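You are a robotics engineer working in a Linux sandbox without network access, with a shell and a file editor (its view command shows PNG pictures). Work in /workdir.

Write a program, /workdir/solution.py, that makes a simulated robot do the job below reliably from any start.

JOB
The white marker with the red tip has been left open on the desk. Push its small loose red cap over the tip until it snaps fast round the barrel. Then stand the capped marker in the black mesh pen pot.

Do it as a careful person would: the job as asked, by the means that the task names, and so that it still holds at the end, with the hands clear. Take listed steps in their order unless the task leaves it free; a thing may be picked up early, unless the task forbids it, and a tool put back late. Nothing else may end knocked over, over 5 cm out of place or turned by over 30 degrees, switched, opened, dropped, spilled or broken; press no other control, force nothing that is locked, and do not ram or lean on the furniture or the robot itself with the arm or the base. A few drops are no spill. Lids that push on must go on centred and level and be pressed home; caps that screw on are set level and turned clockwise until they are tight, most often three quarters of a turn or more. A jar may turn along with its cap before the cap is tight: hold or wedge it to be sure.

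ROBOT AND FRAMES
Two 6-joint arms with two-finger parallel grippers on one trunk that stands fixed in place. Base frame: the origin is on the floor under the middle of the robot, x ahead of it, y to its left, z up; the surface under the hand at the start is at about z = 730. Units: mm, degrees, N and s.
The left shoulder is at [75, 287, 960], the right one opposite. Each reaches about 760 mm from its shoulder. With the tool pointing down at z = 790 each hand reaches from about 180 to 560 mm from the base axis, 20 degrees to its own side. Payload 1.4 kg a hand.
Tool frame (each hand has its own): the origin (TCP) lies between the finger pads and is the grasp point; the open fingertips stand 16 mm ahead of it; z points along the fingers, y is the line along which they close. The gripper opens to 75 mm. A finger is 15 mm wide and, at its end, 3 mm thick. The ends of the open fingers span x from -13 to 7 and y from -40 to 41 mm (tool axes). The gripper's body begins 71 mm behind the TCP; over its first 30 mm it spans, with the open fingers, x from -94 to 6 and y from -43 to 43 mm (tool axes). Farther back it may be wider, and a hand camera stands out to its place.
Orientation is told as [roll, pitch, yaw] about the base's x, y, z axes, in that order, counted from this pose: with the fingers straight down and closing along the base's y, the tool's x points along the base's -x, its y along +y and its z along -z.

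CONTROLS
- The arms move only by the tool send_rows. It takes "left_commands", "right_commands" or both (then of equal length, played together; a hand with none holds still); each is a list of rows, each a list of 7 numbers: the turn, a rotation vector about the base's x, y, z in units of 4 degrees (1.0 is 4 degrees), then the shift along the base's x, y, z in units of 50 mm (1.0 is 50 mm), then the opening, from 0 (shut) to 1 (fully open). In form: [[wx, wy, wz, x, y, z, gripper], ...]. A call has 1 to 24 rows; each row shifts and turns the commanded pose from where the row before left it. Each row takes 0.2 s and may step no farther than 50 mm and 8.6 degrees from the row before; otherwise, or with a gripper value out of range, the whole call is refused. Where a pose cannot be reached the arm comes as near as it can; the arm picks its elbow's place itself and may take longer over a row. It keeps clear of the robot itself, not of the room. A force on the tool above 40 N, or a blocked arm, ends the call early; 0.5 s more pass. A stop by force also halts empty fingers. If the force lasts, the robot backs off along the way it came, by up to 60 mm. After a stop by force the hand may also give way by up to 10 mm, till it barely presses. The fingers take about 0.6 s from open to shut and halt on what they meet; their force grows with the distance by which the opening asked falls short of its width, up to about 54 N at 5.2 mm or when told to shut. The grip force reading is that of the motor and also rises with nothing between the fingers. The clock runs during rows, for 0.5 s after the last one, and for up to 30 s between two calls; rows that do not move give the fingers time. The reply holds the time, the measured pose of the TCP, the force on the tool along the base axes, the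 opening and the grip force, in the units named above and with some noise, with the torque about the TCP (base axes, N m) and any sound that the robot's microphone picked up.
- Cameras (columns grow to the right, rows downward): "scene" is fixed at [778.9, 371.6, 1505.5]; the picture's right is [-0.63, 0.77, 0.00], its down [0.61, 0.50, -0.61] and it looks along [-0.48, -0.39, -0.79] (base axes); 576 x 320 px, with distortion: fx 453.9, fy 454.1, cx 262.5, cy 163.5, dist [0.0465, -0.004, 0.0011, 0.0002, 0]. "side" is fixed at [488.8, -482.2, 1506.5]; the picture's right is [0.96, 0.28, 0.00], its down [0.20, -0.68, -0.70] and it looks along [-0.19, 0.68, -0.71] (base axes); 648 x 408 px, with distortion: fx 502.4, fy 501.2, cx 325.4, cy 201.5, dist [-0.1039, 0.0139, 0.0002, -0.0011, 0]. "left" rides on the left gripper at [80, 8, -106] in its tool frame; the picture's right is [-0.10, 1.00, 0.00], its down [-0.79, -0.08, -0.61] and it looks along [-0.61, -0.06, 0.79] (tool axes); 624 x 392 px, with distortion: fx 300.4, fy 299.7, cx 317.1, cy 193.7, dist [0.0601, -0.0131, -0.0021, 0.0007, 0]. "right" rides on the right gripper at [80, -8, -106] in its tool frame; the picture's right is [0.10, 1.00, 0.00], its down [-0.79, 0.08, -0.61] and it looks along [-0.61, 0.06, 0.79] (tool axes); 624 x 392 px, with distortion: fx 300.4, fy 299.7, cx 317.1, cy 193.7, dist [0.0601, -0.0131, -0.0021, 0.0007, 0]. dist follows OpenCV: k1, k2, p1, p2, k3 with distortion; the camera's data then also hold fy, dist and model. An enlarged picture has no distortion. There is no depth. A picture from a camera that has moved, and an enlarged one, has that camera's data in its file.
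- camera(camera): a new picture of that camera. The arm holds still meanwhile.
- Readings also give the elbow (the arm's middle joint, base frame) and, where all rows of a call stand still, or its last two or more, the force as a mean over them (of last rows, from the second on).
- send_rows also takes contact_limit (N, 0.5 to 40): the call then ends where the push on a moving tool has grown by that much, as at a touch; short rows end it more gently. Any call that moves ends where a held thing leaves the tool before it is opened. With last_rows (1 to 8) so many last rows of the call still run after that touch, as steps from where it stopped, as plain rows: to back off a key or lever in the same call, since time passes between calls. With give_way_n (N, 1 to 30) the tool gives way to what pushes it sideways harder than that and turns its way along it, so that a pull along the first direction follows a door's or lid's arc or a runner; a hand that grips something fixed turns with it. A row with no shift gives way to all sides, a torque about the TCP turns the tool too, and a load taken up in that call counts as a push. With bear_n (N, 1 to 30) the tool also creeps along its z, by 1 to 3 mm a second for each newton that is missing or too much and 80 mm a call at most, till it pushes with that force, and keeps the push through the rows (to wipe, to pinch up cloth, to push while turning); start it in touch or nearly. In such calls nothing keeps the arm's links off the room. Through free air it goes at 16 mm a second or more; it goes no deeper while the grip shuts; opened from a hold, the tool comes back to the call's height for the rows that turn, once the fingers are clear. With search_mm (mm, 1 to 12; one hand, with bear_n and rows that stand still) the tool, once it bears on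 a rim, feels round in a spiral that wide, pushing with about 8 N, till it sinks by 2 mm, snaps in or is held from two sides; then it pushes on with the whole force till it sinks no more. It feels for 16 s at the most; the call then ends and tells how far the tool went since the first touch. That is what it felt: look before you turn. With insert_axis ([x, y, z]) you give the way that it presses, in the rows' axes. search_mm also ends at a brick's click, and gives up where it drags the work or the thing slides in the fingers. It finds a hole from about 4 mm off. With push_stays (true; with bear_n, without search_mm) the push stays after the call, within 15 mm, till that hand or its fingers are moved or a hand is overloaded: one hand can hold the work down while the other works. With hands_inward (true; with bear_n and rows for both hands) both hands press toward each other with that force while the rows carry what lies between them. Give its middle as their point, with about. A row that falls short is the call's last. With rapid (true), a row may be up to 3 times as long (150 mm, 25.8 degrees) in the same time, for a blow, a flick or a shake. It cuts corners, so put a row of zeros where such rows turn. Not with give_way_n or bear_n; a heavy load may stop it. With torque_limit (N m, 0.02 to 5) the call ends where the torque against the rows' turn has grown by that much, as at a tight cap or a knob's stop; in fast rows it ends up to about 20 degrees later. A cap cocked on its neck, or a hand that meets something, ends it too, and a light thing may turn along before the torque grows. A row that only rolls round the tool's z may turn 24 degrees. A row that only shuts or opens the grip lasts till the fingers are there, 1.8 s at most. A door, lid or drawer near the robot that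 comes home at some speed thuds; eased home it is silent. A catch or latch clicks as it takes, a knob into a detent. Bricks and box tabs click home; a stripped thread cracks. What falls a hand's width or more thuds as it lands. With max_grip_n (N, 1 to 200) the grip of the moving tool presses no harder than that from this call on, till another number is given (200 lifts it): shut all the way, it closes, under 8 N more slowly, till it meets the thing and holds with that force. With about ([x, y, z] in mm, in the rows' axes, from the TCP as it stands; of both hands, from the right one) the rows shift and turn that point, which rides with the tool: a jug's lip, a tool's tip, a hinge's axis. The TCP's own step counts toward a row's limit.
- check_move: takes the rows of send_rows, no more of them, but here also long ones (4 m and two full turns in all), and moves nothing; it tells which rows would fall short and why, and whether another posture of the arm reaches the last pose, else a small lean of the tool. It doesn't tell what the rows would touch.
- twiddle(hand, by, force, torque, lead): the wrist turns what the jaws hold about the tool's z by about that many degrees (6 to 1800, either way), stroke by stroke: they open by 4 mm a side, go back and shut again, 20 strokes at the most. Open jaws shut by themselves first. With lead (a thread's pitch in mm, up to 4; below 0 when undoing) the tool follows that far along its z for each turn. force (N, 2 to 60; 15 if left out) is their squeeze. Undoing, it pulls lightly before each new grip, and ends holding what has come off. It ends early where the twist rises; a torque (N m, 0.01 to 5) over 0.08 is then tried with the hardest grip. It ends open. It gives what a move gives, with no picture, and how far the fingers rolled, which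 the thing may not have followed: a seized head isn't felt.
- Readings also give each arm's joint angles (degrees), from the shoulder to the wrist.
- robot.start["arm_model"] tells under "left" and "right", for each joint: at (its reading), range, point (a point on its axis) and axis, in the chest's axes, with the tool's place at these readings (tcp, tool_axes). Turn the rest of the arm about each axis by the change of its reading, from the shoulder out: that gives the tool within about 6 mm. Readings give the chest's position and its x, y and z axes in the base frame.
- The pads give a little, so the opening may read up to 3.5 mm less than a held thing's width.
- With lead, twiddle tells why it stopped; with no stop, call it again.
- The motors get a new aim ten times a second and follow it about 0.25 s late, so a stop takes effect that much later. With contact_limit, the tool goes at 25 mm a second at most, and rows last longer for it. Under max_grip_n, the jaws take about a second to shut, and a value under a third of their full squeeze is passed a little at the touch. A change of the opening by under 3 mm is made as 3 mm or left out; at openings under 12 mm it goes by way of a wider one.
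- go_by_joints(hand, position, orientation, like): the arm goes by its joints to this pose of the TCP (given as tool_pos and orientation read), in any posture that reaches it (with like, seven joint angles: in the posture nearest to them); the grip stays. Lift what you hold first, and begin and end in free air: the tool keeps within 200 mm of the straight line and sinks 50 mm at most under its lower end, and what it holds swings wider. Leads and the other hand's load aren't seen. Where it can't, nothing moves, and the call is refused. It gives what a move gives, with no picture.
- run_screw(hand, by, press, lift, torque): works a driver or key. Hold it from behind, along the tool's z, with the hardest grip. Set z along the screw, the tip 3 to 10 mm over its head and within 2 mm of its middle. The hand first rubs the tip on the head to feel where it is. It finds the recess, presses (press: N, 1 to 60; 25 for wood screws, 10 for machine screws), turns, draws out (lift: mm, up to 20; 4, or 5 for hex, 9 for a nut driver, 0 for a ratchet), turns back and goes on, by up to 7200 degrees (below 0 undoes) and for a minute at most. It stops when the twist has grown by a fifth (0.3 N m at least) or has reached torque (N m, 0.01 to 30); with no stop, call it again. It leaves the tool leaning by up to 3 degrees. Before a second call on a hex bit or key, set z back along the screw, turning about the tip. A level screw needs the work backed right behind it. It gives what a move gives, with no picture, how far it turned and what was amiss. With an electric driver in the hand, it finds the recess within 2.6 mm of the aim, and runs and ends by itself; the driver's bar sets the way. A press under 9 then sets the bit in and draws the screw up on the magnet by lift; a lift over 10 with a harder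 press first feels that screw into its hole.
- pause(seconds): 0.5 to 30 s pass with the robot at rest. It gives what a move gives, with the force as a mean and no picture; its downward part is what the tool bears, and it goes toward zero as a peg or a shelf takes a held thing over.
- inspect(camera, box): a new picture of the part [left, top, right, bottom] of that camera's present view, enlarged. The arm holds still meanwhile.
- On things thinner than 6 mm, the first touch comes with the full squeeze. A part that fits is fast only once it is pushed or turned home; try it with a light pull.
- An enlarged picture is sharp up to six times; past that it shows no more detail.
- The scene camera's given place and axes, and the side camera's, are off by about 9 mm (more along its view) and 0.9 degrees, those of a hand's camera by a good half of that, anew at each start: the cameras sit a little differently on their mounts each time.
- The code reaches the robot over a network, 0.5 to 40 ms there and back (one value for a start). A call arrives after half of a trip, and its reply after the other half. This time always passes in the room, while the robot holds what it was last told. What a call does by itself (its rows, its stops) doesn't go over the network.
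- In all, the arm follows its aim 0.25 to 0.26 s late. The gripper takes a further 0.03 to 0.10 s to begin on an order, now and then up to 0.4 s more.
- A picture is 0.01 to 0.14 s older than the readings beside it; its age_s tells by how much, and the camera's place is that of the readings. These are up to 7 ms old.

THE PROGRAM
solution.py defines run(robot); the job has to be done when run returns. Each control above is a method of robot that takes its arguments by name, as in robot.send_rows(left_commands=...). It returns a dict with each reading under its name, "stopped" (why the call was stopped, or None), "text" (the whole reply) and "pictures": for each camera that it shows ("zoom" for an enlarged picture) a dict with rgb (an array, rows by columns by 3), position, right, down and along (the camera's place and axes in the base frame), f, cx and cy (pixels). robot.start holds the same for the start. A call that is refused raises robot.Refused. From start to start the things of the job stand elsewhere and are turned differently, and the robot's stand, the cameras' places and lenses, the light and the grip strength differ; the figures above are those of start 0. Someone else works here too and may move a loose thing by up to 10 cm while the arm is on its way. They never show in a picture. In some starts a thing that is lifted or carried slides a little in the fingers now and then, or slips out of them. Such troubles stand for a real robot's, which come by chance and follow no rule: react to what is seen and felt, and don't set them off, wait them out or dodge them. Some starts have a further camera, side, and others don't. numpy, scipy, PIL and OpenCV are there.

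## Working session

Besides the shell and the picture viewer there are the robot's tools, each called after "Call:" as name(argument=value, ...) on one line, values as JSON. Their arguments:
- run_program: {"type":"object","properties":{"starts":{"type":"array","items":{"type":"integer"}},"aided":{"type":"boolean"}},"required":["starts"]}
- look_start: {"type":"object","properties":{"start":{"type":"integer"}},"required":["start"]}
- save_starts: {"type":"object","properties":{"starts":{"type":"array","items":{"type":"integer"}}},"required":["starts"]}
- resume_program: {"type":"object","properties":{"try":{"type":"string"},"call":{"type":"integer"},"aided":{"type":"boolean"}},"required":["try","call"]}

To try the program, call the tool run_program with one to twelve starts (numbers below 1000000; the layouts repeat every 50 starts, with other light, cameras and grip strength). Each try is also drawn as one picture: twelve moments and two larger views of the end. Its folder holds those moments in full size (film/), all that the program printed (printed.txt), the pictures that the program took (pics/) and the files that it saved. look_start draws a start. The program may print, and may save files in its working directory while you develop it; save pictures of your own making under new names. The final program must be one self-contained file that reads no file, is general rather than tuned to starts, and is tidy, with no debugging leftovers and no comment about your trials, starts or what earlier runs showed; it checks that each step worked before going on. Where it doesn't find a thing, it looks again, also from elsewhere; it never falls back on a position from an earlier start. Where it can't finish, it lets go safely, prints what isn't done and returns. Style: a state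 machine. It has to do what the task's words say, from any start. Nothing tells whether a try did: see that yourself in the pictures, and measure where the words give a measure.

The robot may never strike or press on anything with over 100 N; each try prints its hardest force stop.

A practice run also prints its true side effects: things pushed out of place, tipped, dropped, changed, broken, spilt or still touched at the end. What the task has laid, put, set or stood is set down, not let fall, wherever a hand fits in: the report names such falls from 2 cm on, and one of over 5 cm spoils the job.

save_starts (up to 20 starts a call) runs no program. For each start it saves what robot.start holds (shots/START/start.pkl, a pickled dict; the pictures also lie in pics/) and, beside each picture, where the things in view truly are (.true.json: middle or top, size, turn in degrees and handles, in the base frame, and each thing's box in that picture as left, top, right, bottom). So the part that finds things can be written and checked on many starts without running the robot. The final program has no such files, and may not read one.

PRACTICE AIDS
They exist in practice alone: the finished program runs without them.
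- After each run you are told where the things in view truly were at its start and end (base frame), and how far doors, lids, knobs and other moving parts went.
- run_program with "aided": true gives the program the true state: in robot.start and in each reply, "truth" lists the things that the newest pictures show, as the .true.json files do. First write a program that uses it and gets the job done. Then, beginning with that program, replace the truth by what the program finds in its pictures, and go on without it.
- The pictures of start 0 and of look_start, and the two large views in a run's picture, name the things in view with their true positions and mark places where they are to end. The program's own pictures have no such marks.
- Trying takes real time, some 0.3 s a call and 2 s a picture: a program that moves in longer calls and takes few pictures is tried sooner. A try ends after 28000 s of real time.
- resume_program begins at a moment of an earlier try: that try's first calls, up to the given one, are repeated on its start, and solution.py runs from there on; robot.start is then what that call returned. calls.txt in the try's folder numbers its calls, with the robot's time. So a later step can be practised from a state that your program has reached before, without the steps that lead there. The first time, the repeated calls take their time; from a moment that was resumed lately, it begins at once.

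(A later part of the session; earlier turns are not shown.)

Call:
run_program(starts=[135,136,137,138,139,140,141,142,143,144,145,146])

```text
start 135: the program ran to its end; ended at 188 s after 163 calls; force stops 0; side effects: none; picture: runs/039_start135/film.png
truly, at the start (base frame, mm): marker middle [366.0, -21.0, 739.0], turned -90.0 degrees; pen pot middle [603.0, 4.0, 779.0], turned -84.0 degrees; marker cap middle [450.0, -182.0, 750.0], turned -90.0 degrees; ink pad lid middle [360.0, 240.0, 742.0], turned to -0.0 degrees (shut 0.0, open 170.0); dial middle [550.0, -120.0, 778.0], turned to 0.0 degrees (shut 0.0, open 355.0); ink pad middle [364.0, 240.0, 735.0], turned -90.0 degrees; kitchen timer middle [550.0, -120.0, 747.0], turned -90.0 degrees; headphones middle [400.0, -420.0, 767.0], turned -70.0 degrees; pencil middle [580.0, -300.0, 734.0], turned -80.0 degrees
truly, at the end (base frame, mm): marker middle [610.0, 5.0, 797.0], turned 178.0 degrees; pen pot middle [603.0, 4.0, 779.0], turned -84.0 degrees; dial middle [550.0, -120.0, 778.0], turned to 0.0 degrees (shut 0.0, open 355.0); marker cap middle [612.0, 5.0, 849.0], turned 15.0 degrees; kitchen timer middle [550.0, -120.0, 747.0], turned -90.0 degrees; pencil middle [580.0, -300.0, 734.0], turned -80.0 degrees; eraser middle [560.0, -380.0, 736.0], turned -65.0 degrees; headphones middle [400.0, -420.0, 767.0], turned -70.0 degrees; hole punch lever middle [780.0, -241.0, 788.0], turned to -0.0 degrees (shut 0.0, open 16.0); ink pad lid middle [360.0, 240.0, 742.0], turned to -0.0 degrees (shut 0.0, open 170.0); ink pad middle [364.0, 240.0, 735.0], turned -90.0 degrees; stapler arm middle [761.0, -60.0, 771.0], turned to -0.0 degrees (shut 0.0, open 9.0);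 hole punch middle [790.0, -240.0, 749.0], turned -85.0 degrees; calculator middle [670.0, -450.0, 740.0], turned -98.0 degrees; stapler middle [760.0, -60.0, 746.0], turned -10.0 degrees; rubber stamp middle [750.0, 180.0, 769.0], turned 0.0 degrees
truly, parts that move: ink pad lid turns from 0 (shut) to 170 (open) degrees: -0 at the start, -0 to -0 on the way, -0 at the end; dial turns from 0 (shut) to 355 (open) degrees: 0 at the start, 0 to 0 on the way, 0 at the end; hole punch lever turns from 0 (shut) to 16 (open) degrees: -0 at the start, -0 to -0 on the way, -0 at the end; stapler arm turns from 0 (shut) to 9 (open) degrees: -0 at the start, -0 to -0 on the way, -0 at the end
Done: the capped marker stands in the pot.

start 136: the program ran to its end; ended at 141 s after 240 calls; force stops 0; side effects: none; picture: runs/039_start136/film.png
truly, at the start (base frame, mm): marker middle [417.0, 29.0, 739.0], turned -90.0 degrees; pen pot middle [640.0, 238.0, 779.0], turned 2.0 degrees; ink pad lid middle [410.0, 290.0, 742.0], turned to -0.0 degrees (shut 0.0, open 170.0); ink pad middle [414.0, 290.0, 735.0], turned -90.0 degrees; marker cap middle [500.0, -132.0, 750.0], turned -90.0 degrees; dial middle [600.0, -70.0, 778.0], turned to 0.0 degrees (shut 0.0, open 355.0); headphones middle [450.0, -370.0, 767.0], turned -70.0 degrees; kitchen timer middle [600.0, -70.0, 747.0], turned -90.0 degrees
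truly, at the end (base frame, mm): marker middle [478.0, 53.0, 793.0], turned -103.0 degrees; pen pot middle [640.0, 238.0, 779.0], turned 2.0 degrees; marker cap middle [499.0, -131.0, 750.0], turned -92.0 degrees; dial middle [600.0, -70.0, 778.0], turned to 0.0 degrees (shut 0.0, open 355.0); kitchen timer middle [600.0, -70.0, 747.0], turned -90.0 degrees; pencil middle [630.0, -250.0, 734.0], turned -80.0 degrees; eraser middle [610.0, -330.0, 736.0], turned -65.0 degrees; headphones middle [450.0, -370.0, 767.0], turned -70.0 degrees; ink pad lid middle [410.0, 290.0, 742.0], turned to -0.0 degrees (shut 0.0, open 170.0); ink pad middle [414.0, 290.0, 735.0], turned -90.0 degrees; hole punch lever middle [830.0, -191.0, 788.0], turned to -0.0 degrees (shut 0.0, open 16.0); stapler arm middle [811.0, -10.0, 771.0], turned to -0.0 degrees (shut 0.0, open 9.0); desk bell middle [390.0, 510.0, 761.0], turned -90.0 degrees; stapler middle [810.0, -10.0, 746.0], turned -10.0 degrees; hole punch middle [840.0, -190.0, 749.0], turned -85.0 degrees; calculator middle [720.0, -400.0, 740.0], turned -98.0 degrees
truly, parts that move: ink pad lid turns from 0 (shut) to 170 (open) degrees: -0 at the start, -0 to -0 on the way, -0 at the end; dial turns from 0 (shut) to 355 (open) degrees: 0 at the start, 0 to 0 on the way, 0 at the end; hole punch lever turns from 0 (shut) to 16 (open) degrees: -0 at the start, -0 to -0 on the way, -0 at the end; stapler arm turns from 0 (shut) to 9 (open) degrees: -0 at the start, -0 to -0 on the way, -0 at the end
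Not done: the cap is not on the marker, and the marker does not stand in the pot (the marker is nowhere to be seen).

start 137: the program ran to its end; ended at 172 s after 147 calls; force stops 0; side effects: none; picture: runs/039_start137/film.png
truly, at the start (base frame, mm): marker middle [366.0, 29.0, 739.0], turned -90.0 degrees; pen pot middle [565.0, 136.0, 779.0], turned 146.0 degrees; ink pad lid middle [360.0, 290.0, 742.0], turned to -0.0 degrees (shut 0.0, open 170.0); ink pad middle [364.0, 290.0, 735.0], turned -90.0 degrees; marker cap middle [450.0, -132.0, 750.0], turned -90.0 degrees; dial middle [550.0, -70.0, 778.0], turned to 0.0 degrees (shut 0.0, open 355.0); headphones middle [400.0, -370.0, 767.0], turned -70.0 degrees; kitchen timer middle [550.0, -70.0, 747.0], turned -90.0 degrees
truly, at the end (base frame, mm): marker middle [574.0, 138.0, 797.0], turned 72.0 degrees; pen pot middle [565.0, 136.0, 779.0], turned 146.0 degrees; marker cap middle [575.0, 137.0, 849.0], turned -62.0 degrees; dial middle [550.0, -70.0, 778.0], turned to 0.0 degrees (shut 0.0, open 355.0); kitchen timer middle [550.0, -70.0, 747.0], turned -90.0 degrees; pencil middle [580.0, -250.0, 734.0], turned -80.0 degrees; ink pad lid middle [360.0, 290.0, 742.0], turned to -0.0 degrees (shut 0.0, open 170.0); ink pad middle [364.0, 290.0, 735.0], turned -90.0 degrees; eraser middle [560.0, -330.0, 736.0], turned -65.0 degrees; headphones middle [400.0, -370.0, 767.0], turned -70.0 degrees; hole punch lever middle [780.0, -191.0, 788.0], turned to -0.0 degrees (shut 0.0, open 16.0); calculator middle [670.0, -400.0, 740.0], turned -98.0 degrees; stapler arm middle [761.0, -10.0, 771.0], turned to -0.0 degrees (shut 0.0, open 9.0); hole punch middle [790.0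, -190.0, 749.0], turned -85.0 degrees; stapler middle [760.0, -10.0, 746.0], turned -10.0 degrees; rubber stamp middle [750.0, 230.0, 769.0], turned 0.0 degrees
truly, parts that move: ink pad lid turns from 0 (shut) to 170 (open) degrees: -0 at the start, -0 to -0 on the way, -0 at the end; dial turns from 0 (shut) to 355 (open) degrees: 0 at the start, 0 to 0 on the way, 0 at the end; hole punch lever turns from 0 (shut) to 16 (open) degrees: -0 at the start, -0 to -0 on the way, -0 at the end; stapler arm turns from 0 (shut) to 9 (open) degrees: -0 at the start, -0 to -0 on the way, -0 at the end
Done: the capped marker stands in the pot.

start 138: the program ran to its end; ended at 168 s after 143 calls; force stops 0; side effects: none; picture: runs/039_start138/film.png
truly, at the start (base frame, mm): marker middle [316.0, 29.0, 739.0], turned -90.0 degrees; pen pot middle [530.0, 152.0, 779.0], turned 43.0 degrees; marker cap middle [400.0, -132.0, 750.0], turned -90.0 degrees; ink pad lid middle [310.0, 290.0, 742.0], turned to -0.0 degrees (shut 0.0, open 170.0); ink pad middle [314.0, 290.0, 735.0], turned -90.0 degrees; dial middle [500.0, -70.0, 778.0], turned to 0.0 degrees (shut 0.0, open 355.0); kitchen timer middle [500.0, -70.0, 747.0], turned -90.0 degrees; headphones middle [350.0, -370.0, 767.0], turned -70.0 degrees; pencil middle [530.0, -250.0, 734.0], turned -80.0 degrees; eraser middle [510.0, -330.0, 736.0], turned -65.0 degrees
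truly, at the end (base frame, mm): marker middle [538.0, 153.0, 797.0], turned 64.0 degrees; pen pot middle [530.0, 152.0, 779.0], turned 43.0 degrees; dial middle [500.0, -70.0, 778.0], turned to 0.0 degrees (shut 0.0, open 355.0); kitchen timer middle [500.0, -70.0, 747.0], turned -90.0 degrees; marker cap middle [539.0, 151.0, 849.0], turned -61.0 degrees; ink pad lid middle [310.0, 290.0, 742.0], turned to -0.0 degrees (shut 0.0, open 170.0); ink pad middle [314.0, 290.0, 735.0], turned -90.0 degrees; pencil middle [530.0, -250.0, 734.0], turned -80.0 degrees; stapler arm middle [711.0, -10.0, 771.0], turned to -0.0 degrees (shut 0.0, open 9.0); hole punch lever middle [730.0, -191.0, 788.0], turned to -0.0 degrees (shut 0.0, open 16.0); eraser middle [510.0, -330.0, 736.0], turned -65.0 degrees; stapler middle [710.0, -10.0, 746.0], turned -10.0 degrees; hole punch middle [740.0, -190.0, 749.0], turned -85.0 degrees; headphones middle [350.0, -370.0, 767.0], turned -70.0 degrees; calculator middle [620.0, -400.0, 740.0], turned -98.0 degrees; rubber stamp middle [700.0, 230.0, 769.0], turned 0.0 degrees
truly, parts that move: ink pad lid turns from 0 (shut) to 170 (open) degrees: -0 at the start, -0 to -0 on the way, -0 at the end; dial turns from 0 (shut) to 355 (open) degrees: 0 at the start, 0 to 0 on the way, 0 at the end; hole punch lever turns from 0 (shut) to 16 (open) degrees: -0 at the start, -0 to -0 on the way, -0 at the end; stapler arm turns from 0 (shut) to 9 (open) degrees: -0 at the start, -0 to -0 on the way, -0 at the end
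Done: the capped marker stands in the pot.

start 139: the program ran to its end; ended at 191 s after 174 calls; force stops 0; side effects: none; picture: runs/039_start139/film.png
truly, at the start (base frame, mm): marker middle [367.0, 29.0, 739.0], turned -90.0 degrees; pen pot middle [643.0, 79.0, 779.0], turned 83.0 degrees; marker cap middle [450.0, -132.0, 750.0], turned -90.0 degrees; headphones middle [400.0, -370.0, 767.0], turned -70.0 degrees; ink pad lid middle [360.0, 290.0, 742.0], turned to -0.0 degrees (shut 0.0, open 170.0); ink pad middle [364.0, 290.0, 735.0], turned -90.0 degrees; dial middle [550.0, -70.0, 778.0], turned to 0.0 degrees (shut 0.0, open 355.0); kitchen timer middle [550.0, -70.0, 747.0], turned -90.0 degrees; pencil middle [580.0, -250.0, 734.0], turned -80.0 degrees; eraser middle [560.0, -330.0, 736.0], turned -65.0 degrees
truly, at the end (base frame, mm): marker middle [647.0, 78.0, 797.0], turned 59.0 degrees; pen pot middle [643.0, 79.0, 779.0], turned 83.0 degrees; dial middle [550.0, -70.0, 778.0], turned to 0.0 degrees (shut 0.0, open 355.0); kitchen timer middle [550.0, -70.0, 747.0], turned -90.0 degrees; marker cap middle [648.0, 76.0, 849.0], turned -65.0 degrees; pencil middle [580.0, -250.0, 734.0], turned -80.0 degrees; eraser middle [560.0, -330.0, 736.0], turned -65.0 degrees; hole punch lever middle [780.0, -191.0, 788.0], turned to -0.0 degrees (shut 0.0, open 16.0); ink pad lid middle [360.0, 290.0, 742.0], turned to -0.0 degrees (shut 0.0, open 170.0); ink pad middle [364.0, 290.0, 735.0], turned -90.0 degrees; headphones middle [400.0, -370.0, 767.0], turned -70.0 degrees; stapler arm middle [761.0, -10.0, 771.0], turned to -0.0 degrees (shut 0.0, open 9.0); hole punch middle [790.0, -190.0, 749.0], turned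 -85.0 degrees; calculator middle [670.0, -400.0, 740.0], turned -98.0 degrees; stapler middle [760.0, -10.0, 746.0], turned -10.0 degrees; rubber stamp middle [750.0, 230.0, 769.0], turned 0.0 degrees
truly, parts that move: ink pad lid turns from 0 (shut) to 170 (open) degrees: -0 at the start, -0 to -0 on the way, -0 at the end; dial turns from 0 (shut) to 355 (open) degrees: 0 at the start, 0 to 0 on the way, 0 at the end; hole punch lever turns from 0 (shut) to 16 (open) degrees: -0 at the start, -0 to -0 on the way, -0 at the end; stapler arm turns from 0 (shut) to 9 (open) degrees: -0 at the start, -0 to -0 on the way, -0 at the end
Done: the capped marker stands in the pot.

start 140: the program ran to its end; ended at 202 s after 184 calls; force stops 0; side effects: none; picture: runs/039_start140/film.png
truly, at the start (base frame, mm): marker middle [366.0, -21.0, 739.0], turned -90.0 degrees; pen pot middle [535.0, 163.0, 779.0], turned -103.0 degrees; ink pad lid middle [360.0, 240.0, 742.0], turned to -0.0 degrees (shut 0.0, open 170.0); ink pad middle [364.0, 240.0, 735.0], turned -90.0 degrees; marker cap middle [450.0, -182.0, 750.0], turned -90.0 degrees; dial middle [550.0, -120.0, 778.0], turned to 0.0 degrees (shut 0.0, open 355.0); kitchen timer middle [550.0, -120.0, 747.0], turned -90.0 degrees; headphones middle [400.0, -420.0, 767.0], turned -70.0 degrees; desk bell middle [340.0, 460.0, 761.0], turned -90.0 degrees; pencil middle [580.0, -300.0, 734.0], turned -80.0 degrees
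truly, at the end (base frame, mm): marker middle [537.0, 163.0, 797.0], turned 69.0 degrees; pen pot middle [535.0, 163.0, 779.0], turned -103.0 degrees; marker cap middle [537.0, 162.0, 849.0], turned -62.0 degrees; ink pad lid middle [360.0, 240.0, 742.0], turned to -0.0 degrees (shut 0.0, open 170.0); ink pad middle [364.0, 240.0, 735.0], turned -90.0 degrees; headphones middle [400.0, -420.0, 767.0], turned -70.0 degrees; dial middle [550.0, -120.0, 778.0], turned to 0.0 degrees (shut 0.0, open 355.0); pencil middle [580.0, -300.0, 734.0], turned -80.0 degrees; kitchen timer middle [550.0, -120.0, 747.0], turned -90.0 degrees; eraser middle [560.0, -380.0, 736.0], turned -65.0 degrees; desk bell middle [340.0, 460.0, 761.0], turned -90.0 degrees; calculator middle [670.0, -450.0, 740.0], turned -98.0 degrees; hole punch lever middle [780.0, -241.0, 788.0], turned to -0.0 degrees (shut 0.0, open 16.0); loan card middle [350.0, -600.0, 730.0], turned -90.0 degrees; loan card middle [500.0, -600.0, 730.0], turned -90.0 degrees; rubber stamp middle [750.0, 180.0, 769.0], turned 0.0 degrees
truly, parts that move: ink pad lid turns from 0 (shut) to 170 (open) degrees: -0 at the start, -0 to -0 on the way, -0 at the end; dial turns from 0 (shut) to 355 (open) degrees: 0 at the start, 0 to 0 on the way, 0 at the end; hole punch lever turns from 0 (shut) to 16 (open) degrees: -0 at the start, -0 to -0 on the way, -0 at the end; stapler arm turns from 0 (shut) to 9 (open) degrees: -0 at the start, -0 to -0 on the way, -0 at the end
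Done: the capped marker stands in the pot.

start 141: the program ran to its end; ended at 175 s after 148 calls; force stops 0; side effects: none; picture: runs/039_start141/film.png
truly, at the start (base frame, mm): marker middle [366.0, -21.0, 739.0], turned -90.0 degrees; pen pot middle [477.0, 80.0, 779.0], turned 146.0 degrees; marker cap middle [450.0, -182.0, 750.0], turned -90.0 degrees; ink pad lid middle [360.0, 240.0, 742.0], turned to -0.0 degrees (shut 0.0, open 170.0); ink pad middle [364.0, 240.0, 735.0], turned -90.0 degrees; dial middle [550.0, -120.0, 778.0], turned to 0.0 degrees (shut 0.0, open 355.0); kitchen timer middle [550.0, -120.0, 747.0], turned -90.0 degrees; headphones middle [400.0, -420.0, 767.0], turned -70.0 degrees; pencil middle [580.0, -300.0, 734.0], turned -80.0 degrees
truly, at the end (base frame, mm): marker middle [484.0, 80.0, 797.0], turned 60.0 degrees; pen pot middle [477.0, 80.0, 779.0], turned 146.0 degrees; marker cap middle [484.0, 78.0, 849.0], turned -73.0 degrees; headphones middle [400.0, -420.0, 767.0], turned -70.0 degrees; ink pad lid middle [360.0, 240.0, 742.0], turned to -0.0 degrees (shut 0.0, open 170.0); ink pad middle [364.0, 240.0, 735.0], turned -90.0 degrees; dial middle [550.0, -120.0, 778.0], turned to 0.0 degrees (shut 0.0, open 355.0); kitchen timer middle [550.0, -120.0, 747.0], turned -90.0 degrees; eraser middle [560.0, -380.0, 736.0], turned -65.0 degrees; pencil middle [580.0, -300.0, 734.0], turned -80.0 degrees; loan card middle [350.0, -600.0, 730.0], turned -90.0 degrees
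truly, parts that move: ink pad lid turns from 0 (shut) to 170 (open) degrees: -0 at the start, -0 to -0 on the way, -0 at the end; dial turns from 0 (shut) to 355 (open) degrees: 0 at the start, 0 to 0 on the way, 0 at the end; hole punch lever turns from 0 (shut) to 16 (open) degrees: -0 at the start, -0 to -0 on the way, -0 at the end; stapler arm turns from 0 (shut) to 9 (open) degrees: -0 at the start, -0 to -0 on the way, -0 at the end
Done: the capped marker stands in the pot.

start 142: the program ran to its end; ended at 168 s after 145 calls; force stops 0; side effects: none; picture: runs/039_start142/film.png
truly, at the start (base frame, mm): marker middle [417.0, 29.0, 739.0], turned -90.0 degrees; pen pot middle [557.0, 83.0, 779.0], turned -87.0 degrees; ink pad lid middle [410.0, 290.0, 742.0], turned to -0.0 degrees (shut 0.0, open 170.0); ink pad middle [414.0, 290.0, 735.0], turned -90.0 degrees; marker cap middle [500.0, -132.0, 750.0], turned -90.0 degrees; headphones middle [450.0, -370.0, 767.0], turned -70.0 degrees; dial middle [600.0, -70.0, 778.0], turned to 0.0 degrees (shut 0.0, open 355.0); kitchen timer middle [600.0, -70.0, 747.0], turned -90.0 degrees
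truly, at the end (base frame, mm): marker middle [561.0, 82.0, 797.0], turned 67.0 degrees; pen pot middle [557.0, 83.0, 779.0], turned -87.0 degrees; marker cap middle [562.0, 80.0, 849.0], turned -67.0 degrees; dial middle [600.0, -70.0, 778.0], turned to 0.0 degrees (shut 0.0, open 355.0); kitchen timer middle [600.0, -70.0, 747.0], turned -90.0 degrees; headphones middle [450.0, -370.0, 767.0], turned -70.0 degrees; ink pad lid middle [410.0, 290.0, 742.0], turned to -0.0 degrees (shut 0.0, open 170.0); pencil middle [630.0, -250.0, 734.0], turned -80.0 degrees; ink pad middle [414.0, 290.0, 735.0], turned -90.0 degrees; eraser middle [610.0, -330.0, 736.0], turned -65.0 degrees; hole punch lever middle [830.0, -191.0, 788.0], turned to -0.0 degrees (shut 0.0, open 16.0); calculator middle [720.0, -400.0, 740.0], turned -98.0 degrees
truly, parts that move: ink pad lid turns from 0 (shut) to 170 (open) degrees: -0 at the start, -0 to -0 on the way, -0 at the end; dial turns from 0 (shut) to 355 (open) degrees: 0 at the start, 0 to 0 on the way, 0 at the end; hole punch lever turns from 0 (shut) to 16 (open) degrees: -0 at the start, -0 to -0 on the way, -0 at the end; stapler arm turns from 0 (shut) to 9 (open) degrees: -0 at the start, -0 to -0 on the way, -0 at the end
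Done: the capped marker stands in the pot.

start 143: the program ran to its end; ended at 178 s after 159 calls; force stops 0; side effects: none; picture: runs/039_start143/film.png
truly, at the start (base frame, mm): marker middle [367.0, 29.0, 739.0], turned -90.0 degrees; pen pot middle [695.0, 147.0, 779.0], turned -93.0 degrees; ink pad lid middle [360.0, 290.0, 742.0], turned to -0.0 degrees (shut 0.0, open 170.0); ink pad middle [364.0, 290.0, 735.0], turned -90.0 degrees; marker cap middle [450.0, -132.0, 750.0], turned -90.0 degrees; dial middle [550.0, -70.0, 778.0], turned to 0.0 degrees (shut 0.0, open 355.0); headphones middle [400.0, -370.0, 767.0], turned -70.0 degrees; kitchen timer middle [550.0, -70.0, 747.0], turned -90.0 degrees; desk bell middle [340.0, 510.0, 761.0], turned -90.0 degrees
truly, at the end (base frame, mm): marker middle [698.0, 144.0, 797.0], turned 31.0 degrees; pen pot middle [694.0, 147.0, 779.0], turned -94.0 degrees; marker cap middle [697.0, 142.0, 849.0], turned -105.0 degrees; dial middle [550.0, -70.0, 778.0], turned to 0.0 degrees (shut 0.0, open 355.0); kitchen timer middle [550.0, -70.0, 747.0], turned -90.0 degrees; stapler arm middle [761.0, -10.0, 771.0], turned to -0.0 degrees (shut 0.0, open 9.0); rubber stamp middle [750.0, 230.0, 769.0], turned 0.0 degrees; ink pad lid middle [360.0, 290.0, 742.0], turned to -0.0 degrees (shut 0.0, open 170.0); ink pad middle [364.0, 290.0, 735.0], turned -90.0 degrees; stapler middle [760.0, -10.0, 746.0], turned -10.0 degrees; headphones middle [400.0, -370.0, 767.0], turned -70.0 degrees; pencil middle [580.0, -250.0, 734.0], turned -80.0 degrees; eraser middle [560.0, -330.0, 736.0], turned -65.0 degrees; hole punch lever middle [780.0, -191.0, 788.0], turned to -0.0 degrees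 (shut 0.0, open 16.0)
truly, parts that move: ink pad lid turns from 0 (shut) to 170 (open) degrees: -0 at the start, -0 to -0 on the way, -0 at the end; dial turns from 0 (shut) to 355 (open) degrees: 0 at the start, 0 to 0 on the way, 0 at the end; hole punch lever turns from 0 (shut) to 16 (open) degrees: -0 at the start, -0 to -0 on the way, -0 at the end; stapler arm turns from 0 (shut) to 9 (open) degrees: -0 at the start, -0 to -0 on the way, -0 at the end
Done: the capped marker stands in the pot.

start 144: the program ran to its end; ended at 200 s after 200 calls; force stops 0; side effects: none; picture: runs/039_start144/film.png
truly, at the start (base frame, mm): marker middle [367.0, 29.0, 739.0], turned -90.0 degrees; pen pot middle [506.0, 142.0, 779.0], turned -95.0 degrees; ink pad lid middle [360.0, 290.0, 742.0], turned to -0.0 degrees (shut 0.0, open 170.0); ink pad middle [364.0, 290.0, 735.0], turned -90.0 degrees; marker cap middle [450.0, -132.0, 750.0], turned -90.0 degrees; dial middle [550.0, -70.0, 778.0], turned to 0.0 degrees (shut 0.0, open 355.0); kitchen timer middle [550.0, -70.0, 747.0], turned -90.0 degrees; headphones middle [400.0, -370.0, 767.0], turned -70.0 degrees
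truly, at the end (base frame, mm): marker middle [514.0, 139.0, 797.0], turned 138.0 degrees; pen pot middle [506.0, 142.0, 779.0], turned -95.0 degrees; marker cap middle [515.0, 140.0, 849.0], turned 57.0 degrees; ink pad lid middle [360.0, 290.0, 742.0], turned to -0.0 degrees (shut 0.0, open 170.0); dial middle [550.0, -70.0, 778.0], turned to 0.0 degrees (shut 0.0, open 355.0); ink pad middle [364.0, 290.0, 735.0], turned -90.0 degrees; kitchen timer middle [550.0, -70.0, 747.0], turned -90.0 degrees; headphones middle [400.0, -370.0, 767.0], turned -70.0 degrees; pencil middle [580.0, -250.0, 734.0], turned -80.0 degrees; eraser middle [560.0, -330.0, 736.0], turned -65.0 degrees
truly, parts that move: ink pad lid turns from 0 (shut) to 170 (open) degrees: -0 at the start, -0 to -0 on the way, -0 at the end; dial turns from 0 (shut) to 355 (open) degrees: 0 at the start, 0 to 0 on the way, 0 at the end; stapler arm turns from 0 (shut) to 9 (open) degrees: -0 at the start, -0 to -0 on the way, -0 at the end; hole punch lever turns from 0 (shut) to 16 (open) degrees: -0 at the start, -0 to -0 on the way, -0 at the end
Done: the capped marker stands in the pot.

start 145: the program ran to its end; ended at 235 s after 218 calls; force stops 0; side effects: none; picture: runs/039_start145/film.png
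truly, at the start (base frame, mm): marker middle [367.0, 29.0, 739.0], turned -90.0 degrees; pen pot middle [589.0, 115.0, 779.0], turned 162.0 degrees; marker cap middle [450.0, -132.0, 750.0], turned -90.0 degrees; headphones middle [400.0, -370.0, 767.0], turned -70.0 degrees; ink pad lid middle [360.0, 290.0, 742.0], turned to -0.0 degrees (shut 0.0, open 170.0); dial middle [550.0, -70.0, 778.0], turned to 0.0 degrees (shut 0.0, open 355.0); ink pad middle [364.0, 290.0, 735.0], turned -90.0 degrees; kitchen timer middle [550.0, -70.0, 747.0], turned -90.0 degrees; pencil middle [580.0, -250.0, 734.0], turned -80.0 degrees; eraser middle [560.0, -330.0, 736.0], turned -65.0 degrees
truly, at the end (base frame, mm): marker middle [595.0, 114.0, 797.0], turned 160.0 degrees; pen pot middle [589.0, 115.0, 779.0], turned 162.0 degrees; marker cap middle [597.0, 115.0, 849.0], turned 17.0 degrees; dial middle [550.0, -70.0, 778.0], turned to 0.0 degrees (shut 0.0, open 355.0); kitchen timer middle [550.0, -70.0, 747.0], turned -90.0 degrees; ink pad lid middle [360.0, 290.0, 742.0], turned to -0.0 degrees (shut 0.0, open 170.0); ink pad middle [364.0, 290.0, 735.0], turned -90.0 degrees; headphones middle [400.0, -370.0, 767.0], turned -70.0 degrees; pencil middle [580.0, -250.0, 734.0], turned -80.0 degrees; eraser middle [560.0, -330.0, 736.0], turned -65.0 degrees; stapler arm middle [761.0, -10.0, 771.0], turned to -0.0 degrees (shut 0.0, open 9.0); rubber stamp middle [750.0, 230.0, 769.0], turned 0.0 degrees; stapler middle [760.0, -10.0, 746.0], turned -10.0 degrees
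truly, parts that move: ink pad lid turns from 0 (shut) to 170 (open) degrees: -0 at the start, -0 to -0 on the way, -0 at the end; dial turns from 0 (shut) to 355 (open) degrees: 0 at the start, 0 to 0 on the way, 0 at the end; hole punch lever turns from 0 (shut) to 16 (open) degrees: -0 at the start, -0 to -0 on the way, -0 at the end; stapler arm turns from 0 (shut) to 9 (open) degrees: -0 at the start, -0 to -0 on the way, -0 at the end
Done: the capped marker stands in the pot.

start 146: the program ran to its end; ended at 228 s after 212 calls; force stops 0; side effects: none; picture: runs/039_start146/film.png
truly, at the start (base frame, mm): marker middle [416.0, 29.0, 739.0], turned -90.0 degrees; pen pot middle [524.0, 152.0, 779.0], turned -78.0 degrees; ink pad lid middle [410.0, 290.0, 742.0], turned to -0.0 degrees (shut 0.0, open 170.0); ink pad middle [414.0, 290.0, 735.0], turned -90.0 degrees; marker cap middle [500.0, -132.0, 750.0], turned -90.0 degrees; dial middle [600.0, -70.0, 778.0], turned to 0.0 degrees (shut 0.0, open 355.0); headphones middle [450.0, -370.0, 767.0], turned -70.0 degrees; kitchen timer middle [600.0, -70.0, 747.0], turned -90.0 degrees
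truly, at the end (base frame, mm): marker middle [530.0, 149.0, 797.0], turned 70.0 degrees; pen pot middle [524.0, 152.0, 779.0], turned -78.0 degrees; marker cap middle [531.0, 147.0, 849.0], turned -66.0 degrees; ink pad lid middle [410.0, 290.0, 742.0], turned to -0.0 degrees (shut 0.0, open 170.0); dial middle [600.0, -70.0, 778.0], turned to 0.0 degrees (shut 0.0, open 355.0); ink pad middle [414.0, 290.0, 735.0], turned -90.0 degrees; kitchen timer middle [600.0, -70.0, 747.0], turned -90.0 degrees; headphones middle [450.0, -370.0, 767.0], turned -70.0 degrees; pencil middle [630.0, -250.0, 734.0], turned -80.0 degrees; eraser middle [610.0, -330.0, 736.0], turned -65.0 degrees
truly, parts that move: ink pad lid turns from 0 (shut) to 170 (open) degrees: -0 at the start, -0 to -0 on the way, -0 at the end; dial turns from 0 (shut) to 355 (open) degrees: 0 at the start, 0 to 0 on the way, 0 at the end; hole punch lever turns from 0 (shut) to 16 (open) degrees: -0 at the start, -0 to -0 on the way, -0 at the end; stapler arm turns from 0 (shut) to 9 (open) degrees: -0 at the start, -0 to -0 on the way, -0 at the end
Done: the capped marker stands in the pot.
```

```bash
cd /workdir && ls && ls runs | tail -20 && cat runs/039_start136/log.txt | tail -80
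```

```text
build.py
pics
runs
shots
solution.py
src
src_021
src_025
src_027
src_030
src_035
start0
tools
viz
038_start127
038_start128
038_start129
038_start130
038_start131
038_start132
038_start133
038_start134
039_start135
039_start136
039_start137
039_start138
039_start139
039_start140
039_start141
039_start142
039_start143
039_start144
039_start145
039_start146
recognise marker [614.   5. 744.] ['0.47/0.13', '0.23/0.04', '0.29/0.08', '0.32/0.14'] [-0.91  0.41 -0.02]
recognise marker [ 604. -304.  744.] ['0.34/0.09', '0.37/0.16', '0.22/0.14', '0.34/0.00'] [0.91 0.42 0.01]
recognise marker [ 361. -321.  744.] ['0.30/0.08', '0.24/0.11', '0.32/0.02', '0.29/0.09'] [-0.5   0.86  0.01]
recognise marker [466. 333. 744.] ['0.18/0.04', '0.38/0.00', '0.44/0.00', '0.35/0.04'] [-0.91 -0.41  0.02]
SETBACK the marker is nowhere to be seen
== recover 94.3
== choose 97.1
== take_marker 97.1
recognise marker [377. -17. 744.] ['0.54/0.45', '0.42/0.19', '0.42/0.05', '0.19/0.06'] [-0.8  -0.6   0.01]
recognise marker [373. 113. 744.] ['0.42/0.47', '0.42/0.04', '0.40/0.02', '0.19/0.04'] [-0.83  0.55  0.02]
recognise marker [ 373. -148.  744.] ['0.41/0.00', '0.32/0.00', '0.27/0.11', '0.22/0.02'] [-1.    0.    0.02]
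recognise marker [615.   6. 744.] ['0.48/0.10', '0.15/0.03', '0.33/0.07', '0.33/0.18'] [-0.91  0.41 -0.01]
recognise marker [ 604. -305.  744.] ['0.41/0.05', '0.37/0.10', '0.35/0.22', '0.26/0.03'] [-0.8  -0.6   0.02]
recognise marker [ 361. -321.  744.] ['0.26/0.11', '0.32/0.02', '0.23/0.06', '0.24/0.02'] [ 0.81 -0.58  0.  ]
recognise marker [466. 332. 744.] ['0.33/0.00', '0.44/0.00', '0.24/0.00', '0.33/0.00'] [-0.91 -0.4   0.02]
recognise marker [ 794. -312.  744.] ['0.21/0.04', '0.25/0.04', '0.37/0.02', '0.21/0.00'] [ 0.51 -0.86 -0.02]
recognise marker [377. -17. 744.] ['0.54/0.43', '0.39/0.12', '0.42/0.05', '0.32/0.12'] [-0.8  -0.6   0.01]
recognise marker [373. 113. 744.] ['0.42/0.44', '0.40/0.04', '0.37/0.02', '0.19/0.04'] [-0.83  0.56  0.02]
recognise marker [ 688. -342.  744.] ['0.46/0.08', '0.21/0.00', '0.21/0.04', '0.00/0.10'] [-0.98  0.21 -0.  ]
recognise marker [ 373. -148.  744.] ['0.41/0.03', '0.32/0.00', '0.20/0.01', '0.33/0.20'] [-1.    0.01  0.02]
recognise marker [ 604. -304.  744.] ['0.34/0.05', '0.35/0.16', '0.30/0.15', '0.36/0.22'] [-0.68  0.73  0.02]
recognise marker [ 361. -321.  744.] ['0.30/0.10', '0.32/0.02', '0.15/0.02', '0.27/0.09'] [-0.5   0.87  0.01]
recognise marker [466. 332. 744.] ['0.31/0.00', '0.45/0.05', '0.13/0.00', '0.36/0.04'] [-0.91 -0.41  0.02]
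recognise marker [ 725. -365.  744.] ['0.42/0.06', '0.45/0.12', '0.36/0.07', '0.18/0.21'] [0.1  0.99 0.01]
recognise marker [378. -17. 744.] ['0.54/0.41', '0.38/0.21', '0.41/0.07', '0.31/0.08'] [-0.8  -0.6   0.01]
recognise marker [373. 113. 744.] ['0.42/0.42', '0.40/0.04', '0.37/0.02', '0.16/0.01'] [-0.83  0.55  0.02]
recognise marker [ 659. -296.  744.] ['0.31/0.07', '0.24/0.06', '0.22/0.03', '0.30/0.15'] [-0.98 -0.21  0.01]
recognise marker [ 372. -148.  744.] ['0.41/0.03', '0.32/0.00', '0.28/0.01', '0.31/0.11'] [-1.    0.    0.02]
recognise marker [ 604. -305.  744.] ['0.33/0.07', '0.37/0.10', '0.30/0.15', '0.29/0.02'] [0.91 0.42 0.01]
recognise marker [ 361. -321.  744.] ['0.33/0.03', '0.32/0.03', '0.31/0.11', '0.23/0.09'] [-0.81  0.59 -0.01]
recognise marker [567. -16. 744.] ['0.48/0.23', '0.46/0.19', '0.37/0.02', '0.30/0.12'] [ 0.66 -0.75  0.02]
recognise marker [465. 332. 744.] ['0.38/0.04', '0.16/0.04', '0.43/0.02', '0.45/0.00'] [-0.98 -0.21 -0.  ]
recognise marker [378. -17. 744.] ['0.54/0.37', '0.39/0.19', '0.41/0.07', '0.35/0.04'] [-0.8  -0.6   0.01]
recognise marker [373. 114. 744.] ['0.42/0.47', '0.40/0.04', '0.39/0.02', '0.16/0.03'] [-0.83  0.55  0.02]
recognise marker [ 372. -148.  744.] ['0.44/0.02', '0.33/0.00', '0.34/0.15', '0.22/0.01'] [-1.    0.    0.02]
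recognise marker [613.   7. 744.] ['0.46/0.13', '0.29/0.13', '0.18/0.01', '0.37/0.05'] [-0.91  0.42 -0.01]
recognise marker [ 604. -305.  744.] ['0.22/0.04', '0.40/0.18', '0.34/0.22', '0.24/0.15'] [0.91 0.41 0.01]
recognise marker [ 361. -322.  744.] ['0.31/0.08', '0.32/0.02', '0.23/0.08', '0.31/0.05'] [-0.5   0.86  0.  ]
recognise marker [466. 329. 744.] ['0.19/0.04', '0.38/0.00', '0.52/0.05', '0.42/0.00'] [-0.81 -0.58  0.03]
recognise marker [ 725. -365.  744.] ['0.40/0.06', '0.45/0.17', '0.36/0.14', '0.20/0.21'] [0.1  0.99 0.  ]
SETBACK the marker is nowhere to be seen
== recover 111.8
== choose 114.2
== take_marker 114.2
recognise marker [377. -17. 744.] ['0.54/0.47', '0.42/0.21', '0.42/0.05', '0.23/0.08'] [-0.8  -0.6   0.01]
recognise marker [373. 114. 744.] ['0.42/0.44', '0.42/0.04', '0.37/0.02', '0.16/0.04'] [-0.83  0.55  0.02]
recognise marker [ 372. -148.  744.] ['0.44/0.02', '0.32/0.00', '0.18/0.00', '0.38/0.08'] [-1.    0.    0.02]
recognise marker [ 360. -322.  744.] ['0.33/0.08', '0.29/0.06', '0.32/0.02', '0.21/0.08'] [-0.5   0.86  0.01]
recognise marker [ 604. -305.  744.] ['0.32/0.04', '0.34/0.08', '0.33/0.28', '0.26/0.00'] [-0.68  0.73  0.02]
recognise marker [614.   5. 744.] ['0.48/0.14', '0.33/0.05', '0.15/0.06', '0.31/0.13'] [-0.91  0.41 -0.01]
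recognise marker [466. 329. 744.] ['0.33/0.00', '0.17/0.00', '0.48/0.00', '0.31/0.04'] [-0.91 -0.41  0.01]
recognise marker [409. 504. 744.] ['0.47/0.09', '0.51/0.00', '0.48/0.01', '0.35/0.04'] [-0.31 -0.95  0.  ]
recognise marker [377. -17. 744.] ['0.54/0.47', '0.39/0.12', '0.42/0.07', '0.24/0.10'] [-0.8  -0.6   0.01]
recognise marker [373. 113. 744.] ['0.42/0.44', '0.42/0.04', '0.36/0.04', '0.19/0.04'] [-0.83  0.55  0.02]
recognise marker [ 692. -348.  744.] ['0.29/0.13', '0.42/0.03', '0.25/0.05', '0.21/0.00'] [-1.    0.01 -0.01]
recognise marker [ 372. -148.  744.] ['0.47/0.01', '0.28/0.00', '0.29/0.20', '0.23/0.01'] [-1.    0.01  0.02]
recognise marker [ 361. -322.  744.] ['0.31/0.05', '0.27/0.02', '0.27/0.08', '0.19/0.08'] [-0.5   0.86 -0.  ]
recognise marker [ 604. -305.  744.] ['0.29/0.07', '0.37/0.12', '0.33/0.20', '0.23/0.00'] [ 0.91  0.42 -0.01]
recognise marker [466. 328. 744.] ['0.19/0.04', '0.38/0.00', '0.49/0.00', '0.32/0.07'] [-0.91 -0.41  0.02]
recognise marker [ 725. -365.  744.] ['0.40/0.04', '0.45/0.12', '0.39/0.10', '0.25/0.12'] [0.1  0.99 0.01]
recognise marker [378. -17. 744.] ['0.58/0.41', '0.41/0.24', '0.43/0.05', '0.23/0.11'] [-0.8  -0.6   0.01]
recognise marker [373. 113. 744.] ['0.42/0.48', '0.42/0.04', '0.35/0.04', '0.19/0.06'] [-0.83  0.55  0.02]
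recognise marker [ 659. -295.  744.] ['0.24/0.05', '0.34/0.04', '0.23/0.05', '0.25/0.12'] [0.81 0.59 0.01]
recognise marker [ 371. -148.  744.] ['0.47/0.03', '0.28/0.00', '0.20/0.12', '0.27/0.01'] [-1.    0.    0.02]
recognise marker [ 360. -322.  744.] ['0.33/0.08', '0.25/0.02', '0.31/0.09', '0.23/0.09'] [-0.5   0.87  0.  ]
recognise marker [ 604. -305.  744.] ['0.29/0.05', '0.37/0.14', '0.35/0.20', '0.29/0.00'] [0.91 0.42 0.01]
recognise marker [566. -15. 744.] ['0.48/0.26', '0.45/0.15', '0.37/0.00', '0.36/0.09'] [ 0.65 -0.76  0.03]
recognise marker [466. 331. 744.] ['0.18/0.04', '0.38/0.00', '0.48/0.00', '0.17/0.00'] [-0.91 -0.41  0.02]
recognise marker [378. -17. 744.] ['0.25/0.08', '0.38/0.17', '0.29/0.22', '0.41/0.05'] [0.91 0.42 0.  ]
recognise marker [373. 113. 744.] ['0.42/0.44', '0.42/0.04', '0.39/0.02', '0.16/0.04'] [-0.83  0.55  0.02]
recognise marker [615.   6. 744.] ['0.47/0.12', '0.29/0.03', '0.17/0.04', '0.31/0.08'] [-0.91  0.42 -0.02]
recognise marker [ 361. -322.  744.] ['0.33/0.11', '0.20/0.02', '0.31/0.06', '0.26/0.09'] [-0.5   0.87 -0.  ]
recognise marker [ 372. -148.  744.] ['0.47/0.00', '0.30/0.00', '0.22/0.13', '0.19/0.01'] [-1.    0.01  0.02]
recognise marker [ 604. -305.  744.] ['0.26/0.05', '0.37/0.16', '0.35/0.21', '0.31/0.00'] [0.91 0.42 0.01]
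recognise marker [466. 331. 744.] ['0.31/0.00', '0.33/0.00', '0.52/0.00', '0.15/0.00'] [-0.81 -0.58  0.03]
recognise marker [ 725. -365.  744.] ['0.44/0.08', '0.47/0.12', '0.36/0.12', '0.23/0.17'] [0.1  0.99 0.01]
SETBACK the marker is nowhere to be seen
== recover 128.4
== give_up 128.4
laid [ 500. -125.  750.] [-0.02 -0.02  1.  ] 0 [ 0.7  0.2 -0.8] [0.6 0.2 4. ]
```

```bash
cd /workdir && python3 tools/rep.py 12; wc -l src/*.py
```

```text
039_start135 | Done | sight [0.0, 0.78] joint [0.94, 0.84] snap 10.0 pot 0.84 0.92 0.85 0.82 0.73 0.81  over ri0.76/2 sc0.93/5 si0.84/-4 | left 0.92 [ 12.  -0. 116.] 3
     take_marker SETBACK the marker is no longer where it was seen
039_start136 | Not done: the cap is not on the marker, and the marker does not stand in the pot (the marker is nowhere to be seen). | sight [0.91, 0.91] joint [] snap pot 0.83  over | 
     take_marker held marker 0.99 0.12 moved [ -5.2   0.2 -13.5] 37.7 in tool [10.7  0.2  3.3] [ 0.79 -0.   -0.61]
     take_marker SHORT 40 [-17.   7. -36.] [ 38.9  34.3  99.4  19.6 112.1  32.6]
     take_marker SETBACK the left arm fell short of its aim
     take_marker SETBACK the marker slipped out of the fingers
     take_marker SETBACK the marker is nowhere to be seen
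     take_marker SETBACK the marker is nowhere to be seen
     take_marker SETBACK the marker is nowhere to be seen
039_start137 | Done | sight [0.85, 0.86] joint [0.92, 0.92] snap 10.0 pot 0.88 0.86 0.9 0.77 0.87 0.83  over ri0.94/-1 sc0.79/5 si0.79/-6 | left 0.93 [ 18.   2. 114.] 8
039_start138 | Done | sight [0.85, 0.89] joint [0.0, 0.88, 0.89] snap 10.0 pot 0.86 0.89 0.88 0.84 0.8 0.81  over ri0.99/-6 sc0.84/8 si0.84/8 ri0.99/0 sc0.86/2 si0.96/1 | left 0.95 [ 10.   0. 118.] 6
039_start139 | Done | sight [0.78, 0.84] joint [0.9, 0.85, 0.81] snap 10.0 pot 0.83 0.88 0.88 0.5 0.84 0.84  over ri1.0/-2 si0.92/4 | left 0.92 [  7.  -1. 118.] 5
039_start140 | Done | sight [0.88, 0.9] joint [0.92, 0.93] snap 13.0 pot 0.92 0.85 0.86 0.58 0.81  over ri0.99/-11 sc0.73/21 ri0.94/-2 sc0.86/1 | left 0.99 [  7.   1. 116.] 3
     take_capped STOP stopped in row 8 (left hand): the held thing left the tool; the commanded pose is now the measured one
     take_capped SETBACK the capped marker slipped out of the fingers
039_start141 | Done | sight [0.96, 0.96] joint [0.91, 0.97, 0.94] snap 10.0 pot 0.77 0.79 0.9 0.85 0.65 0.83  over ri0.95/4 sc0.75/-4 si0.66/0 | left 0.94 [ 10.  -0. 117.] 1
     take_marker held marker 1.0 0.46 moved [ 0.1  0.7 -4.1] 9.2 in tool [15.2  0.6  5.9] [ 0.94  0.01 -0.33]
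039_start142 | Done | sight [0.82, 0.85] joint [0.89, 0.9] snap 10.0 pot 0.89 0.9 0.91 0.84 0.74 0.84  over ri1.0/10 sc0.76/4 si0.86/-10 ri1.0/1 sc0.73/-1 si0.94/1 | left 0.93 [ 12.  -1. 115.] 6
039_start143 | Done | sight [0.84, 0.92] joint [0.87, 0.87] snap 10.0 pot 0.91 0.86 0.77 0.75 0.74 0.81  over ri0.97/7 sc0.81/6 si0.9/-9 ri0.96/0 sc0.72/-3 si0.78/-6 | left 0.92 [  8.  -2. 116.] 1
039_start144 | Done | sight [0.06, 0.85] joint [0.91, 0.91] snap 13.0 pot 0.92 0.88 0.9 0.63 0.71 0.91 0.89 0.63 0.92 0.84  over ri0.74/9 sc0.7/-19 si0.36/2 ri0.79/2 sc0.73/12 si0.37/3 ri0.78/1 sc0.73/-12 si0.37/3 ri0.84/-1 sc0.77/13 si0.38/2 ri0.98/13 sc0.72/-16 si0.87/4 ri0.95/2 sc0.73/-3 si0.84/-1 | left 0.91 [ 13.  -2. 115.] 3
     take_marker SETBACK the marker is no longer where it was seen
     carry_to_pot SETBACK the marker would not line up with the pot
039_start145 | Done | sight [0.6, 0.85] joint [0.87, 0.88, 0.93] snap 13.0 pot 0.9 0.86 0.9 0.85 0.81 0.82  over ri1.0/13 sc0.79/7 si0.6/-6 ri0.98/1 sc0.69/2 si0.67/0 | left 0.9 [ 14.   0. 115.] 6
     take_marker held marker 0.97 0.29 moved [-4.6  0.  -9.5] 35.2 in tool [13.7 -0.   8.3] [ 0.81  0.   -0.58]
     take_marker SETBACK the marker slid in the fingers
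     take_capped STOP stopped in row 11 (left hand): the held thing left the tool; the commanded pose is now the measured one
     take_capped TEXT ['heard: thud']
     take_capped SETBACK the capped marker slipped out of the fingers
     take_capped SETBACK the capped marker is no longer where it was seen
039_start146 | Done | sight [0.65, 0.75] joint [0.88, 0.87, 0.88] snap 13.0 pot 0.77 0.91 0.88 0.77 0.77 0.85  over ri0.97/12 sc0.84/-2 si0.59/-12 ri0.94/1 sc0.85/-2 si0.84/-2 | left 0.89 [  7.  -3. 118.] 2
     take_capped STOP stopped in row 8 (left hand): the held thing left the tool; the commanded pose is now the measured one
     take_capped SETBACK the capped marker slipped out of the fingers
     take_capped MISSES [7.0, 6.6, 6.7, 8.3] [ 57.5  59.5  75.3  46.7 112.3 -88.9] [ 3.  -1.7 -2.1]
     take_capped STOP stopped in row 10 (left hand): the held thing left the tool; the commanded pose is now the measured one
     take_capped SETBACK the capped marker slipped out of the fingers
  225 src/a_geo.py
  433 src/b_vis.py
  318 src/c_arm.py
  205 src/d_plan.py
  147 src/e_scout.py
  371 src/f_job.py
   36 src/z_dbg.py
 1735 total
```

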